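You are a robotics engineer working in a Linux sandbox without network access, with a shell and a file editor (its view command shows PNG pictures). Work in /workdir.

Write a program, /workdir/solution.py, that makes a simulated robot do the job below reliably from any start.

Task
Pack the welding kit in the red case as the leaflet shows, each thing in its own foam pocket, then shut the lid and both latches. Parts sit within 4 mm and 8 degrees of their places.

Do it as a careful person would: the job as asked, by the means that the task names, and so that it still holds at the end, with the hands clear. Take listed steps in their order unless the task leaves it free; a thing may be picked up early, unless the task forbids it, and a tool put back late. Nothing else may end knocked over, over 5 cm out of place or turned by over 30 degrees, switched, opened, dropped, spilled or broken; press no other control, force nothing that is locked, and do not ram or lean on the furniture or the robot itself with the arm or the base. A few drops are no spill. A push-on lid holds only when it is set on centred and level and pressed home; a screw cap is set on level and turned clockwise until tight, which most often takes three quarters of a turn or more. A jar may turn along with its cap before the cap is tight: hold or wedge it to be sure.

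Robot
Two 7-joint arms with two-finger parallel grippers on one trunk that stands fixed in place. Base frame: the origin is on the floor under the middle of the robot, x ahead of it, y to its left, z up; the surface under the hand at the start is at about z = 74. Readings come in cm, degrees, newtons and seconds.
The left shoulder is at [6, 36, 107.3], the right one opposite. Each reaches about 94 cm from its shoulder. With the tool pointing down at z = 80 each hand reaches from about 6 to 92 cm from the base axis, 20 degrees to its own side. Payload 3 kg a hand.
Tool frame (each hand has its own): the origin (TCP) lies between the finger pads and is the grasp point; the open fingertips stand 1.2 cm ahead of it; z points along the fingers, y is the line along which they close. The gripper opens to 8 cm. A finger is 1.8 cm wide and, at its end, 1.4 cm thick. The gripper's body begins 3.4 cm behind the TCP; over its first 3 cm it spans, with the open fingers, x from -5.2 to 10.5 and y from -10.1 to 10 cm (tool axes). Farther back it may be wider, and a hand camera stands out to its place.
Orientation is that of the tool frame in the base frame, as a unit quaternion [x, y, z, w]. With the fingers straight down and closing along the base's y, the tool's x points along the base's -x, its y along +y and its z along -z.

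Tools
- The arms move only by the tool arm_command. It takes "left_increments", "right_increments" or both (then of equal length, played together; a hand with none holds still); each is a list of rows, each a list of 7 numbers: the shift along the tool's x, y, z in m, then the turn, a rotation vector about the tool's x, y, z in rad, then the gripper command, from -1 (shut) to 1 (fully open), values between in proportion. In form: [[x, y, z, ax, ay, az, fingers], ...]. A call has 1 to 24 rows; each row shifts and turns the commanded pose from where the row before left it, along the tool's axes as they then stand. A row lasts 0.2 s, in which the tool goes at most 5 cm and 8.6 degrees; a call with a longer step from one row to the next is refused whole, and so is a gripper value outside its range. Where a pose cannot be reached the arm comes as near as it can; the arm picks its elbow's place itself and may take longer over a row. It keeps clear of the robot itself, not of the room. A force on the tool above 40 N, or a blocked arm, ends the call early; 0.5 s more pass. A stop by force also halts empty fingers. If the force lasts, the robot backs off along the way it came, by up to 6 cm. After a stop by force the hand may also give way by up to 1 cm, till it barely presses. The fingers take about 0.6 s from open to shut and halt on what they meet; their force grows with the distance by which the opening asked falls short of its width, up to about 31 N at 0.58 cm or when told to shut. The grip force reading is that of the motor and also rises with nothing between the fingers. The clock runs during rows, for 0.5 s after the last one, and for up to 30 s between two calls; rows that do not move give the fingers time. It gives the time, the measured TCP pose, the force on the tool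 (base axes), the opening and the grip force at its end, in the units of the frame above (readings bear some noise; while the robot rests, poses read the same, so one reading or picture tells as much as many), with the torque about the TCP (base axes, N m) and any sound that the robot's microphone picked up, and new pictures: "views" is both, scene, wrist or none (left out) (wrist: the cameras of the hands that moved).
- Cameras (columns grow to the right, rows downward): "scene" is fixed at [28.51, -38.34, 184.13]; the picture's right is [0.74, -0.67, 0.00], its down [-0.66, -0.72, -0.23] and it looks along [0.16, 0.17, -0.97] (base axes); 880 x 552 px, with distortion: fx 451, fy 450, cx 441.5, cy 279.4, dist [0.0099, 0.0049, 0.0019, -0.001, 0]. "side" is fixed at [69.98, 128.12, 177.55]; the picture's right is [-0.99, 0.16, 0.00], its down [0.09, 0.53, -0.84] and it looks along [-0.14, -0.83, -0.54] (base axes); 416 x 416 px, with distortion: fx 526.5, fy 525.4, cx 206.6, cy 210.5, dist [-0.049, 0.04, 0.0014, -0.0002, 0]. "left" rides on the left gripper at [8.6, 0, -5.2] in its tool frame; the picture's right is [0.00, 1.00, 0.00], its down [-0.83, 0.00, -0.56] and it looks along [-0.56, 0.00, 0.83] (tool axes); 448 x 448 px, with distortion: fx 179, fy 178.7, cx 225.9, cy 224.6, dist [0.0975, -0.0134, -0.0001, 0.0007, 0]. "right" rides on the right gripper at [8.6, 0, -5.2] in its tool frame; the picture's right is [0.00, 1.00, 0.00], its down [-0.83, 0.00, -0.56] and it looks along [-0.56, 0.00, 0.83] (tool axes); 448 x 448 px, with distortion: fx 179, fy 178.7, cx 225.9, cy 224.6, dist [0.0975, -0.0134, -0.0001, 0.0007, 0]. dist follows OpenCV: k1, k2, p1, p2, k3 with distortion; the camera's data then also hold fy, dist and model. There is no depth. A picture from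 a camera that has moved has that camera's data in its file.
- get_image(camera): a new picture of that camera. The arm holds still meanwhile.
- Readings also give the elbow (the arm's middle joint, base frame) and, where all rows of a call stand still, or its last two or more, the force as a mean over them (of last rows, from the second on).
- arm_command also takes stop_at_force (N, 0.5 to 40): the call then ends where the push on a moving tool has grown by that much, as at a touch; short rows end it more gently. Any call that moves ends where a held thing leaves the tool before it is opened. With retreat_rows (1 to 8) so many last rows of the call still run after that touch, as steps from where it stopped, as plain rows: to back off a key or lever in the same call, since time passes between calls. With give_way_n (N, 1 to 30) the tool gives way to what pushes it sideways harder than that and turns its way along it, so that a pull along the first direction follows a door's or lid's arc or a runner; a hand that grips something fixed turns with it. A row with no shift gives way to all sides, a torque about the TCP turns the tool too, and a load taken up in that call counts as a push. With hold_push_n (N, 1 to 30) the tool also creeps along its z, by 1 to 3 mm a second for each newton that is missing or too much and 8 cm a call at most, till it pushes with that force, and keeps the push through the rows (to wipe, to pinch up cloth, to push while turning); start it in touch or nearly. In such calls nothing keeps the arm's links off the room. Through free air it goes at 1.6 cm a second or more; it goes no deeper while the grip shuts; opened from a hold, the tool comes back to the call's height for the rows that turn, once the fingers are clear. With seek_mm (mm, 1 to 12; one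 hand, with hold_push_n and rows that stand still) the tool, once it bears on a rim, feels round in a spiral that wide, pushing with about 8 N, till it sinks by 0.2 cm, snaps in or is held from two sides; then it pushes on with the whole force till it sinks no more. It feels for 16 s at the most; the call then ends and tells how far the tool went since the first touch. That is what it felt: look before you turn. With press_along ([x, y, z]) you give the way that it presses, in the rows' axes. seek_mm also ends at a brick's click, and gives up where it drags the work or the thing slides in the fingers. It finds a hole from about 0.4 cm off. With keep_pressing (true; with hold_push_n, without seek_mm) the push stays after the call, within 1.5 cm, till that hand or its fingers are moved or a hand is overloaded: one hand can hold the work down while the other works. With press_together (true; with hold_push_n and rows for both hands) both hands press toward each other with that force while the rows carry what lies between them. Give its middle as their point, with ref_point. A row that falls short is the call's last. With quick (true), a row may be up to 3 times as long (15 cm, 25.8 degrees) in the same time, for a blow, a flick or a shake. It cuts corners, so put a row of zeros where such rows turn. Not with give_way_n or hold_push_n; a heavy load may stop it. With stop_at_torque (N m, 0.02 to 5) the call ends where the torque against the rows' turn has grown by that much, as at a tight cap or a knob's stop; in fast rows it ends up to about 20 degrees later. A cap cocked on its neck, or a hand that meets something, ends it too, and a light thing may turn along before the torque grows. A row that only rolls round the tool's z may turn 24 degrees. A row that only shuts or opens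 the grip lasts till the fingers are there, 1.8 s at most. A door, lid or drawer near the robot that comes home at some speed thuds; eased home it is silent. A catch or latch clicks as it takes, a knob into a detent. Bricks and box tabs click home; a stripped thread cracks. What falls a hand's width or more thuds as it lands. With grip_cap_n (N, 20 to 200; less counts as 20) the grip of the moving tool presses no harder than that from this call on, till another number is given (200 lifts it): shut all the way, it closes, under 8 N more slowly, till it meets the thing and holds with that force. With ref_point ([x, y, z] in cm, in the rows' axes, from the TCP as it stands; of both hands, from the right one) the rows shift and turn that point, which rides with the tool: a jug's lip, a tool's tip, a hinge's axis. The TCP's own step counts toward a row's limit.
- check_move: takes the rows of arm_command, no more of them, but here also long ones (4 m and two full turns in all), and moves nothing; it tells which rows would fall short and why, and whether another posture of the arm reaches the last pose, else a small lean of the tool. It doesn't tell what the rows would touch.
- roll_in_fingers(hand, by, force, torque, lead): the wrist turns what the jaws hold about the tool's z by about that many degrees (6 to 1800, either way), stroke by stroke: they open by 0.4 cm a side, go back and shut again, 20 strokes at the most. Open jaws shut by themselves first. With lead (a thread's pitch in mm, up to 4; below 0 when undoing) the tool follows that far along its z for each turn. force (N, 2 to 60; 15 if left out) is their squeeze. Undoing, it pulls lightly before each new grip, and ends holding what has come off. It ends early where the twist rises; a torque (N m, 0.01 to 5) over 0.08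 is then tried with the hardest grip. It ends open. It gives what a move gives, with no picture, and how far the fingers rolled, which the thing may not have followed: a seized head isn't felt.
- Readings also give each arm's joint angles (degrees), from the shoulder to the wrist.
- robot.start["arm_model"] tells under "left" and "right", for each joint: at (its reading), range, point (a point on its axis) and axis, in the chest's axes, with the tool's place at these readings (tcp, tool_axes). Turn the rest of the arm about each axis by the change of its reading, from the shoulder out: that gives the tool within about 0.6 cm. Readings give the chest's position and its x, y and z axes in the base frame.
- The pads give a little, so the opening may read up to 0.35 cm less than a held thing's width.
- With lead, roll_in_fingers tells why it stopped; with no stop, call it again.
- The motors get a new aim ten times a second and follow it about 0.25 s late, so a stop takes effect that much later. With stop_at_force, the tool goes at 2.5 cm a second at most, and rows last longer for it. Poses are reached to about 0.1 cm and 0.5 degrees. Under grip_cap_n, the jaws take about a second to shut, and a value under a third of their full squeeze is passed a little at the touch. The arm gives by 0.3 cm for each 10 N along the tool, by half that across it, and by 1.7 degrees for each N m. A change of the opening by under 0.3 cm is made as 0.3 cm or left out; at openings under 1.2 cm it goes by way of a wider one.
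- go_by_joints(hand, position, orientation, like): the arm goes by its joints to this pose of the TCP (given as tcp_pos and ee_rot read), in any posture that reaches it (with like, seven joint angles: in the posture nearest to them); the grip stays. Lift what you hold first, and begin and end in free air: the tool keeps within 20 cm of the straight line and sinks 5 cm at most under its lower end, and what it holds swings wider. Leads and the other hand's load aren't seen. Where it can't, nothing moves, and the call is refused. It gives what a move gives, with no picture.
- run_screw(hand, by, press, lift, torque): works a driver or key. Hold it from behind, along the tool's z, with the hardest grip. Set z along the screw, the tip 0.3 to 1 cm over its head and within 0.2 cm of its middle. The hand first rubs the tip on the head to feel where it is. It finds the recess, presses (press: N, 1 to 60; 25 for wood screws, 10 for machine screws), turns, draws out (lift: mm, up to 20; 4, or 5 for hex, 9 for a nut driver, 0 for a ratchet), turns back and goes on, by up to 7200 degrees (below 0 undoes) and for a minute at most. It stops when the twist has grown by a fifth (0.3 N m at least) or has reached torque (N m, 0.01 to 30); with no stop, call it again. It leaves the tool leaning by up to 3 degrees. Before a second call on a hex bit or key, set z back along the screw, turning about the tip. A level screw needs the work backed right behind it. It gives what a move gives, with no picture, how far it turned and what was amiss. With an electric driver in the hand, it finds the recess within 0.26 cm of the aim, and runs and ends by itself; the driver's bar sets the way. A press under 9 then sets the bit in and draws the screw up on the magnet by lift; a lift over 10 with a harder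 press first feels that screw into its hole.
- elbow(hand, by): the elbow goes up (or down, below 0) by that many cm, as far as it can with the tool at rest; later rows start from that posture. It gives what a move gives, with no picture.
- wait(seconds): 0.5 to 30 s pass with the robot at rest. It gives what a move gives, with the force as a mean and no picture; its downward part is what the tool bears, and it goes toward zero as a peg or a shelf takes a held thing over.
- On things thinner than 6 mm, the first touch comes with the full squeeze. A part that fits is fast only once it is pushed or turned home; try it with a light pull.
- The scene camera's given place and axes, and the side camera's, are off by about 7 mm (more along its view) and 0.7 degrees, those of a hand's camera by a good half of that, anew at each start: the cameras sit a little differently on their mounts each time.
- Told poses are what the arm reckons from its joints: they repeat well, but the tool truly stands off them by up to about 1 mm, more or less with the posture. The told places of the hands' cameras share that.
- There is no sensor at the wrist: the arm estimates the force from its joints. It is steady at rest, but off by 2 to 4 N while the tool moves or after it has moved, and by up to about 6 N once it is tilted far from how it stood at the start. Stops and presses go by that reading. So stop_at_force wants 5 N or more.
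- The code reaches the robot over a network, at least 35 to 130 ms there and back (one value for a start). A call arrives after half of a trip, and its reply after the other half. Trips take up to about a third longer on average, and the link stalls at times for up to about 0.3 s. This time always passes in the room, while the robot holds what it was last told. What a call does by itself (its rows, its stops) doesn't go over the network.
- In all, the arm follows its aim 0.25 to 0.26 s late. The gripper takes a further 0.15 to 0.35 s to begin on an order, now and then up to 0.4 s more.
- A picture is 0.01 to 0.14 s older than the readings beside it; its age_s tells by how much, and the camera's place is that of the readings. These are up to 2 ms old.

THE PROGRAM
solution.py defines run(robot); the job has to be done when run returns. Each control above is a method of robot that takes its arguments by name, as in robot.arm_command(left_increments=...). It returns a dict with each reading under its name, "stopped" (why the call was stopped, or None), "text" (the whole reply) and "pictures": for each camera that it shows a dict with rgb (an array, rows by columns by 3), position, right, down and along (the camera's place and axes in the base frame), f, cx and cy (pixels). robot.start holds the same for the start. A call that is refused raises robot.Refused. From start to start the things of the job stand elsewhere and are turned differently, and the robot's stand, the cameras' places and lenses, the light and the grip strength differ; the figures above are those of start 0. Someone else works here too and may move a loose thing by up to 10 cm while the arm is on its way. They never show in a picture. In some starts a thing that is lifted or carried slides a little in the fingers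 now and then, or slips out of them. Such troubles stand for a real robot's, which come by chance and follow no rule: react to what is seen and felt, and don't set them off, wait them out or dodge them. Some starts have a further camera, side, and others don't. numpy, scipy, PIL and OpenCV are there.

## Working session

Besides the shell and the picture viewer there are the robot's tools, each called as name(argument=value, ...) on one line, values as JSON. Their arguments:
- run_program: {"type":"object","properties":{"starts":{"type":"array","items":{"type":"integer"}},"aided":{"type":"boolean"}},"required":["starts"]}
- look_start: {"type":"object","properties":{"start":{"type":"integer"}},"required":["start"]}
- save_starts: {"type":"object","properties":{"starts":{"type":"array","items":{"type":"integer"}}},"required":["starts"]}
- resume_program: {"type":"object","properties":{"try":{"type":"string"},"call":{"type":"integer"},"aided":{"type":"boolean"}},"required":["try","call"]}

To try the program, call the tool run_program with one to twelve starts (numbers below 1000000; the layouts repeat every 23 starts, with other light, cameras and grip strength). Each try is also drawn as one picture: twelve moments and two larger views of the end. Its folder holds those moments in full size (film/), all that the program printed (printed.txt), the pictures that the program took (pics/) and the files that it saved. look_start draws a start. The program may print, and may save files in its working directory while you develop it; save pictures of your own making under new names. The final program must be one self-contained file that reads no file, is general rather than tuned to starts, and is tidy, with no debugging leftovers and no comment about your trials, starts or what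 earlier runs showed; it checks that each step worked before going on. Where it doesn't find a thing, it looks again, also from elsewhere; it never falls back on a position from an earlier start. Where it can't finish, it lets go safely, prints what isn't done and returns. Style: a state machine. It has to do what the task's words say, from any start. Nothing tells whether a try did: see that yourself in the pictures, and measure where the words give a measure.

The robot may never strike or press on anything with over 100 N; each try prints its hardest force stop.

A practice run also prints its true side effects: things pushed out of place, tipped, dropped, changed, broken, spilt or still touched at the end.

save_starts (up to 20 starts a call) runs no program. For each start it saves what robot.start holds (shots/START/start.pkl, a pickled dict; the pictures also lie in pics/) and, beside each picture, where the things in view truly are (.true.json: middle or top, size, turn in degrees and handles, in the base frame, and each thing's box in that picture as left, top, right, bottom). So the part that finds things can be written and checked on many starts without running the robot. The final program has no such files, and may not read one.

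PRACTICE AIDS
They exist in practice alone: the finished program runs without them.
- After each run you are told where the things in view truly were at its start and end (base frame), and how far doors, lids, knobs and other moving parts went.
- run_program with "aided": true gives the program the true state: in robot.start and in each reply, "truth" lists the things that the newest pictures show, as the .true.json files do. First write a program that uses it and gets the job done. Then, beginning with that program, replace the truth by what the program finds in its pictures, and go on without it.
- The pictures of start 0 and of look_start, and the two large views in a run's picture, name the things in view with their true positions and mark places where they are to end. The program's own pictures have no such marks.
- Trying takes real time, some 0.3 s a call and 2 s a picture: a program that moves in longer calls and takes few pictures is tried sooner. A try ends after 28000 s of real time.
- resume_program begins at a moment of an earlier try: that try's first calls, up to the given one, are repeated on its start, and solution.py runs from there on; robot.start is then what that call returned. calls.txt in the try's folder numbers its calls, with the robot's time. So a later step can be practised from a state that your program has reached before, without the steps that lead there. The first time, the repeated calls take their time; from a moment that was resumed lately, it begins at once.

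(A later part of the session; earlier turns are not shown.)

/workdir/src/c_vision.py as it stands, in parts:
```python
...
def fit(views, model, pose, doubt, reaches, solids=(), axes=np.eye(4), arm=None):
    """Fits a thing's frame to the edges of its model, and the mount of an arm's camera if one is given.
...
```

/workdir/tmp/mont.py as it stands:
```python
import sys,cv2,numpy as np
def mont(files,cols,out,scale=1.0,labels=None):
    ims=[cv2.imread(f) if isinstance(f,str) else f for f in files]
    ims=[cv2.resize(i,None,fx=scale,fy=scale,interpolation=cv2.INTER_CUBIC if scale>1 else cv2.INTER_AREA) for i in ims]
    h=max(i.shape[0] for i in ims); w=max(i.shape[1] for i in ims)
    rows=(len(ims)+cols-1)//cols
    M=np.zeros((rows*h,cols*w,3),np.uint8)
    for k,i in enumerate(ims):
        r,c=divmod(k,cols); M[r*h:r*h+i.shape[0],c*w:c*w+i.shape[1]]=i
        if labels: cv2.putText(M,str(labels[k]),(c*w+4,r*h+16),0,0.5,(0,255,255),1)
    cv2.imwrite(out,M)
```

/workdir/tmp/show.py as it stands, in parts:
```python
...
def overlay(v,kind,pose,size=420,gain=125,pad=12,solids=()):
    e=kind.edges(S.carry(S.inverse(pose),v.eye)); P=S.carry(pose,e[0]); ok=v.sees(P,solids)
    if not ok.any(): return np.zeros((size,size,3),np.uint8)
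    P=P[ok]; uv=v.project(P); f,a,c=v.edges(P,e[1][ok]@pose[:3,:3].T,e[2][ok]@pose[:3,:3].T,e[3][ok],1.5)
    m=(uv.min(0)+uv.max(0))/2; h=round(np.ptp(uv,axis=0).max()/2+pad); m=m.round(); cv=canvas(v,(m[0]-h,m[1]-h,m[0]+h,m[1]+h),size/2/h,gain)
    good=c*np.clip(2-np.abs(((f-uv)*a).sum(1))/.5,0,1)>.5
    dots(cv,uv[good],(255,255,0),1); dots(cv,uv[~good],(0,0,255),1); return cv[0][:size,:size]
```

```bash
cd /workdir
cat dev/xlib.py dev/e4.py dev/e5.py; cat runs/009_start12/printed.txt | head -50; head -c 1500 runs/009_start12/calls.txt
```

```text
import numpy as np, cv2, json, pickle, time
from scipy.spatial.transform import Rotation as Rot
DOWN=np.array([[-1.,0,0],[0,1,0],[0,0,-1]])
def rz(d): return Rot.from_euler('z',d,degrees=True).as_matrix()
def ry(d): return Rot.from_euler('y',d,degrees=True).as_matrix()
def rx(d): return Rot.from_euler('x',d,degrees=True).as_matrix()
class X:
    def __init__(s,robot):
        s.r=robot; s.last=dict(robot.start); s.g={h:(robot.start[h+'_width']/4-1) for h in('left','right')}
    def pose(s,h):
        return np.array(s.last[h+'_tcp_pos'],float),Rot.from_quat(s.last[h+'_ee_rot']).as_matrix()
    def rows(s,h,wps,step=4.8,ang=8.2):
        p,R=s.pose(h); out=[]
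        for w in wps:
            q=p if w[0] is None else np.array(w[0],float); S=R if w[1] is None else w[1]
            if len(w)>2 and w[2] is not None: s.g[h]=w[2]
            rv=Rot.from_matrix(R.T@S).as_rotvec()
            n=max(1,int(np.ceil(max(np.linalg.norm(q-p)/step,np.degrees(np.linalg.norm(rv))/ang))))
            for k in range(n):
                Rk=R@Rot.from_rotvec(rv*k/n).as_matrix()
                out.append(list(Rk.T@(q-p)/n/100)+list(rv/n)+[float(np.clip(s.g[h],-1,1))])
            p,R=q,S
        return out
    def go(s,h,*wps,views=None,step=4.8,ang=8.2,say=True,**kw):
        rows=s.rows(h,wps,step,ang)
        while rows:
            a,rows=rows[:24],rows[24:]
            k=dict(kw)
            if views and not rows: k['views']=views
            r=s.r.arm_command(**{h+'_increments':a},**k); s.last.update(r)
            if r['stopped']: break
        if say: s.say(h,r)
        return r
    def say(s,h,r):
        print(f"t{r['time']:.1f}",h,r[h+'_tcp_pos'],r[h+'_ee_rot'],'F',r[h+'_contact_force'],'w',r[h+'_width'],r[h+'_gripper_force'],'q',r[h+'_joint angles'],r['stopped'] or '',r.get('sound',''))
CAMP=np.array([8.6,0,-5.2]); CAMA=np.array([-.5635,0,.8261]); CAMD=np.array([-.8261,0,-.5635])
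def ori(yaw=0,tilt=0,roll=0): return rz(yaw)@ry(tilt)@rx(roll)@DOWN
def aim(target,dist,R,up=15):
    a=np.cos(np.radians(up))*CAMA-np.sin(np.radians(up))*CAMD
    return np.array(target,float)-dist*(R@a)-R@CAMP,R
def run(robot):
    x=X(robot); C=np.array([46.679,-9.084,76.171])
    x.go('left',([40,50,115],DOWN))
    x.go('right',([45,-20,112],DOWN))
    def fork(th,r=21.9,n=1.9,phi=None):
        t=np.radians(th); phi=min(80,th+5) if phi is None else phi
        return C+[12-r*np.cos(t)+n*np.sin(t),3.5,1+r*np.sin(t)+n*np.cos(t)],ori(90,0,phi-90)
    x.go('right',(C+[14,3.5,36],ori(90,0,-10)))
    x.go('right',fork(105,30),views='wrist')
    x.go('right',fork(105),views='wrist',stop_at_force=8)
    for th in (95,85,75,65,55,45,35):
        x.go('right',fork(th+5),fork(th),step=1,ang=3,views='wrist')
        r=robot.wait(seconds=1); x.say('right',r); print(th,r['right_ft_torque'])
        robot.get_image(camera='side')
    x.go('right',fork(35,30),step=1,views='wrist')
    r=robot.wait(seconds=2); print(r['text'])
    robot.get_image(camera='side')
def run(robot):
    x=X(robot); C=np.array([46.679,-9.084,76.171])
    x.go('left',([40,50,115],DOWN))
    x.go('right',([45,-20,112],DOWN))
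    def flap(th,r=28.2,n=1.55,tilt=-10,v=-11.05):
        t=np.radians(th)
        return C+[12-r*np.cos(t)+n*np.sin(t),v,1+r*np.sin(t)+n*np.cos(t)],ori(0,tilt)
    x.go('right',flap(105,33)+(0.3,))
    x.go('right',flap(105),views='wrist',stop_at_force=8)
    x.go('right',(None,None,-1),views='wrist',grip_cap_n=20)
    for th in (90,75,60,45,30,15,5,2,0):
        x.go('right',*[flap(t) for t in ((th+10,th+5,th) if th>10 else (th,))],step=1,ang=3,views='wrist' if th in(60,15,0) else None,stop_at_force=15)
        print(th,x.last['right_ft_torque'],[l for l in x.last['text'].split('\n') if 'heard' in l])
    x.go('right',(None,None,.5),views='wrist')
    x.go('right',(x.pose('right')[0]+[0,0,10],None),views='wrist')
    x.go('right',(C+[-14,-11,14],ori(0,0)),views='wrist')
    x.go('right',(C+[-14,-2,12],ori(-90,-10)),views='wrist')
    x.go('right',(C+[-14,-18,12],ori(90,-10)),views='wrist')
    x.go('right',(C+[-18,-11,14],ori(0,-30)),views='both')
Traceback (most recent call last):
  File "solution.py", line 694, in run
    v=right.look(); keep(v,target=None,lid=105)
  File "solution.py", line 602, in look
    self.read(self.robot.get_image(camera=self.side))
    ~~~~~~~~~^^^^^^^^^^^^^^^^^^^^^^^^^^^^^^^^^^^^^^^^
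  File "solution.py", line 486, in read
    self.pose = frame(reply[self.side + "_tcp_pos"],
                      ~~~~~^^^^^^^^^^^^^^^^^^^^^^^^
KeyError: 'right_tcp_pos'
1 3.0 s arm_command
2 6.1 s arm_command
3 7.7 s arm_command
4 7.8 s get_image
```

```bash
cd /workdir && ls runs/008_start12/pics runs/009_start12/pics runs/007_start12/pics | head -70; cat runs/008_start12/printed.txt | head -40; diff runs/008_start12/solution.py runs/009_start12/solution.py | head -5; tail -22 runs/008_start12/solution.py
```

```text
runs/007_start12/pics:
000_left.json
000_left.png
000_right.json
000_right.png
000_scene.json
000_scene.png
000_side.json
000_side.png
005_right.json
005_right.png
006_right.json
006_right.png
008_right.json
008_right.png
010_side.json
010_side.png
011_right.json
011_right.png
014_side.json
014_side.png
015_right.json
015_right.png
017_side.json
017_side.png
018_right.json
018_right.png
021_side.json
021_side.png
022_right.json
022_right.png
024_side.json
024_side.png
025_right.json
025_right.png
028_side.json
028_side.png
029_right.json
029_right.png
031_side.json
031_side.png
032_right.json
032_right.png
035_side.json
035_side.png

runs/008_start12/pics:
000_left.json
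000_left.png
000_right.json
000_right.png
000_scene.json
000_scene.png
000_side.json
000_side.png
004_right.json
004_right.png
006_right.json
006_right.png
010_right.json
010_right.png
015_right.json
015_right.png
019_right.json
019_right.png
020_right.json
020_right.png
021_right.json
021_right.png
023_right.json
t2.0 left [39.97, 50.05, 114.98] [0.001, 1.0, -0.002, 0.001] F [-0.2, -0.5, -1.7] w 8.0 0.0 q [-4.6, -36.1, -14.6, 140.1, -8.6, 75.2, -14.4]  
t3.4 right [45.0, -20.05, 111.98] [0.001, 1.0, 0.0, 0.003] F [0.6, -0.4, -0.6] w 8.0 0.0 q [12.4, -24.6, 8.8, 136.4, 3.8, 67.7, 19.1]  
t5.0 right [68.67, -20.06, 108.58] [0.001, 0.997, -0.002, 0.082] F [-0.1, -1.9, -1.6] w 5.2 0.1 q [8.4, 11.9, 6.9, 103.5, -5.0, 55.8, 17.7]  
t7.4 right [67.51, -20.1, 103.94] [-0.004, 0.996, 0.0, 0.088] F [-0.4, -0.6, 0.9] w 5.2 0.1 q [8.5, 11.9, 6.9, 110.7, -5.3, 47.9, 18.0]  
t9.2 right [67.51, -20.11, 103.96] [-0.003, 0.996, 0.003, 0.091] F [-0.3, -0.8, 1.1] w 2.99 18.0 q [8.4, 11.7, 6.9, 111.1, -5.2, 47.1, 17.9]  
t12.8 right [60.26, -20.09, 105.44] [0.001, 0.996, 0.0, 0.089] F [3.1, 0.4, 1.0] w 2.99 17.9 q [9.2, -0.6, 7.7, 124.6, -4.0, 46.3, 19.6]  
90 [0.1, 0.21, 0.06] []
t16.4 right [52.83, -20.09, 104.88] [0.001, 0.996, -0.001, 0.087] F [2.5, 2.0, 1.3] w 2.99 17.3 q [10.6, -12.1, 8.9, 138.2, -2.2, 44.3, 21.0]  
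75 [0.11, 0.25, 0.13] []
t19.9 right [45.86, -20.07, 102.35] [0.001, 0.996, -0.001, 0.088] F [-1.9, 3.5, 3.0] w 2.99 18.0 q [12.6, -21.6, 10.3, 151.4, -0.3, 40.7, 22.9]  
60 [0.13, -0.16, 0.02] []
t23.5 right [39.77, -20.14, 98.14] [-0.001, 0.996, 0.001, 0.086] F [1.7, 7.0, 1.1] w 2.99 17.8 q [15.5, -27.8, 12.1, 163.4, 2.3, 35.0, 24.7]  
45 [0.0, 0.16, 0.08] []
t27.0 right [35.08, -20.25, 92.58] [-0.001, 0.996, 0.002, 0.086] F [5.5, 4.3, -4.1] w 2.99 17.8 q [18.1, -27.3, 14.9, 173.2, 4.3, 24.9, 28.0]  
30 [0.09, 0.13, 0.13] []
t30.5 right [31.85, -20.2, 86.03] [-0.001, 0.996, -0.003, 0.085] F [4.1, -0.5, -2.9] w 2.99 18.1 q [-16.4, -24.3, 70.9, 173.6, 59.2, 17.3, -3.4]  
15 [0.05, -0.11, 0.25] []
t33.7 right [30.76, -20.19, 81.19] [0.0, 0.996, 0.002, 0.089] F [3.7, -2.9, -1.9] w 2.99 17.6 q [-42.9, -31.7, 106.2, 167.5, 95.0, 21.1, -27.5]  
5 [-0.16, -0.05, 0.21] []
t34.9 right [30.58, -20.15, 79.92] [0.0, 0.996, -0.001, 0.089] F [5.7, -4.0, 3.4] w 2.99 17.7 q [-46.8, -34.6, 111.6, 166.1, 100.0, 22.6, -30.2]  
2 [-0.16, -0.03, 0.05] []
t35.9 right [30.59, -20.11, 78.76] [0.001, 0.996, 0.001, 0.089] F [8.8, -2.1, 7.4] w 2.99 18.3 q [-49.7, -37.5, 115.4, 164.7, 104.6, 24.6, -33.0]  
0 [0.05, -0.12, 0.16] []
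t37.7 right [30.59, -20.11, 78.75] [0.001, 0.996, 0.001, 0.088] F [0.1, -0.2, 0.1] w 5.98 0.0 q [-49.7, -37.6, 115.3, 164.7, 104.6, 24.7, -33.0]  
t39.1 right [30.38, -20.01, 88.55] [0.001, 0.996, -0.002, 0.085] F [-1.3, -0.3, -1.0] w 5.98 0.0 q [-15.9, -54.5, 78.1, 173.7, 75.6, 46.4, -9.5]  
t40.1 right [32.69, -20.1, 90.19] [-0.001, 1.0, 0.003, -0.001] F [0.2, -0.5, -1.7] w 5.98 0.1 q [-27.6, -50.3, 71.9, 166.4, 62.7, 55.8, -12.1]  
t43.1 right [32.72, -11.07, 88.14] [0.707, 0.702, -0.064, 0.063] F [1.6, 0.0, 0.0] w 5.98 0.1 q [-34.5, -66.5, 89.1, 151.5, 66.5, 69.7, 90.3]  
t44.9 right [32.76, -14.93, 88.19] [0.912, 0.4, -0.08, 0.036] F [0.4, -0.9, -1.1] w 5.98 0.1 q [-40.7, -88.7, 86.6, 152.7, 77.5, 95.2, 118.8]  
t48.5 right [29.69, -18.71, 89.65] [0.278, 0.933, -0.025, 0.227] F [-2.1, -0.8, -0.2] w 5.98 0.0 q [-3.0, -98.6, 99.7, 173.8, 88.9, 73.9, 37.3]  
1,40c1,686
< import numpy as np, cv2, json, pickle, time
< from scipy.spatial.transform import Rotation as Rot
< DOWN=np.array([[-1.,0,0],[0,1,0],[0,0,-1]])
< def rz(d): return Rot.from_euler('z',d,degrees=True).as_matrix()
def aim(target,dist,R,up=15):
    a=np.cos(np.radians(up))*CAMA-np.sin(np.radians(up))*CAMD
    return np.array(target,float)-dist*(R@a)-R@CAMP,R
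def run(robot):
    x=X(robot); C=np.array([46.679,-9.084,76.171])
    x.go('left',([40,50,115],DOWN))
    x.go('right',([45,-20,112],DOWN))
    def flap(th,r=28.2,n=1.55,tilt=-10,v=-11.05):
        t=np.radians(th)
        return C+[12-r*np.cos(t)+n*np.sin(t),v,1+r*np.sin(t)+n*np.cos(t)],ori(0,tilt)
    x.go('right',flap(105,33)+(0.3,))
    x.go('right',flap(105),views='wrist',stop_at_force=8)
    x.go('right',(None,None,-1),views='wrist',grip_cap_n=20)
    for th in (90,75,60,45,30,15,5,2,0):
        x.go('right',*[flap(t) for t in ((th+10,th+5,th) if th>10 else (th,))],step=1,ang=3,views='wrist' if th in(60,15,0) else None,stop_at_force=15)
        print(th,x.last['right_ft_torque'],[l for l in x.last['text'].split('\n') if 'heard' in l])
    x.go('right',(None,None,.5),views='wrist')
    x.go('right',(x.pose('right')[0]+[0,0,10],None),views='wrist')
    x.go('right',(C+[-14,-11,14],ori(0,0)),views='wrist')
    x.go('right',(C+[-14,-2,12],ori(-90,-10)),views='wrist')
    x.go('right',(C+[-14,-18,12],ori(90,-10)),views='wrist')
    x.go('right',(C+[-18,-11,14],ori(0,-30)),views='both')
```

```bash
cd /workdir && python3 - <<'E'
import sys,glob; sys.path.insert(0,'tmp')
from mont import mont
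f=sorted(glob.glob('runs/008_start12/pics/0[0-9][0-9]_right.png'))[1:]
print(f); mont(f,4,'tmp/m.png',0.95,labels=[x[-13:] for x in f])
E
```

```text
['runs/008_start12/pics/004_right.png', 'runs/008_start12/pics/006_right.png', 'runs/008_start12/pics/010_right.png', 'runs/008_start12/pics/015_right.png', 'runs/008_start12/pics/019_right.png', 'runs/008_start12/pics/020_right.png', 'runs/008_start12/pics/021_right.png', 'runs/008_start12/pics/023_right.png', 'runs/008_start12/pics/024_right.png', 'runs/008_start12/pics/025_right.png', 'runs/008_start12/pics/027_right.png']
```

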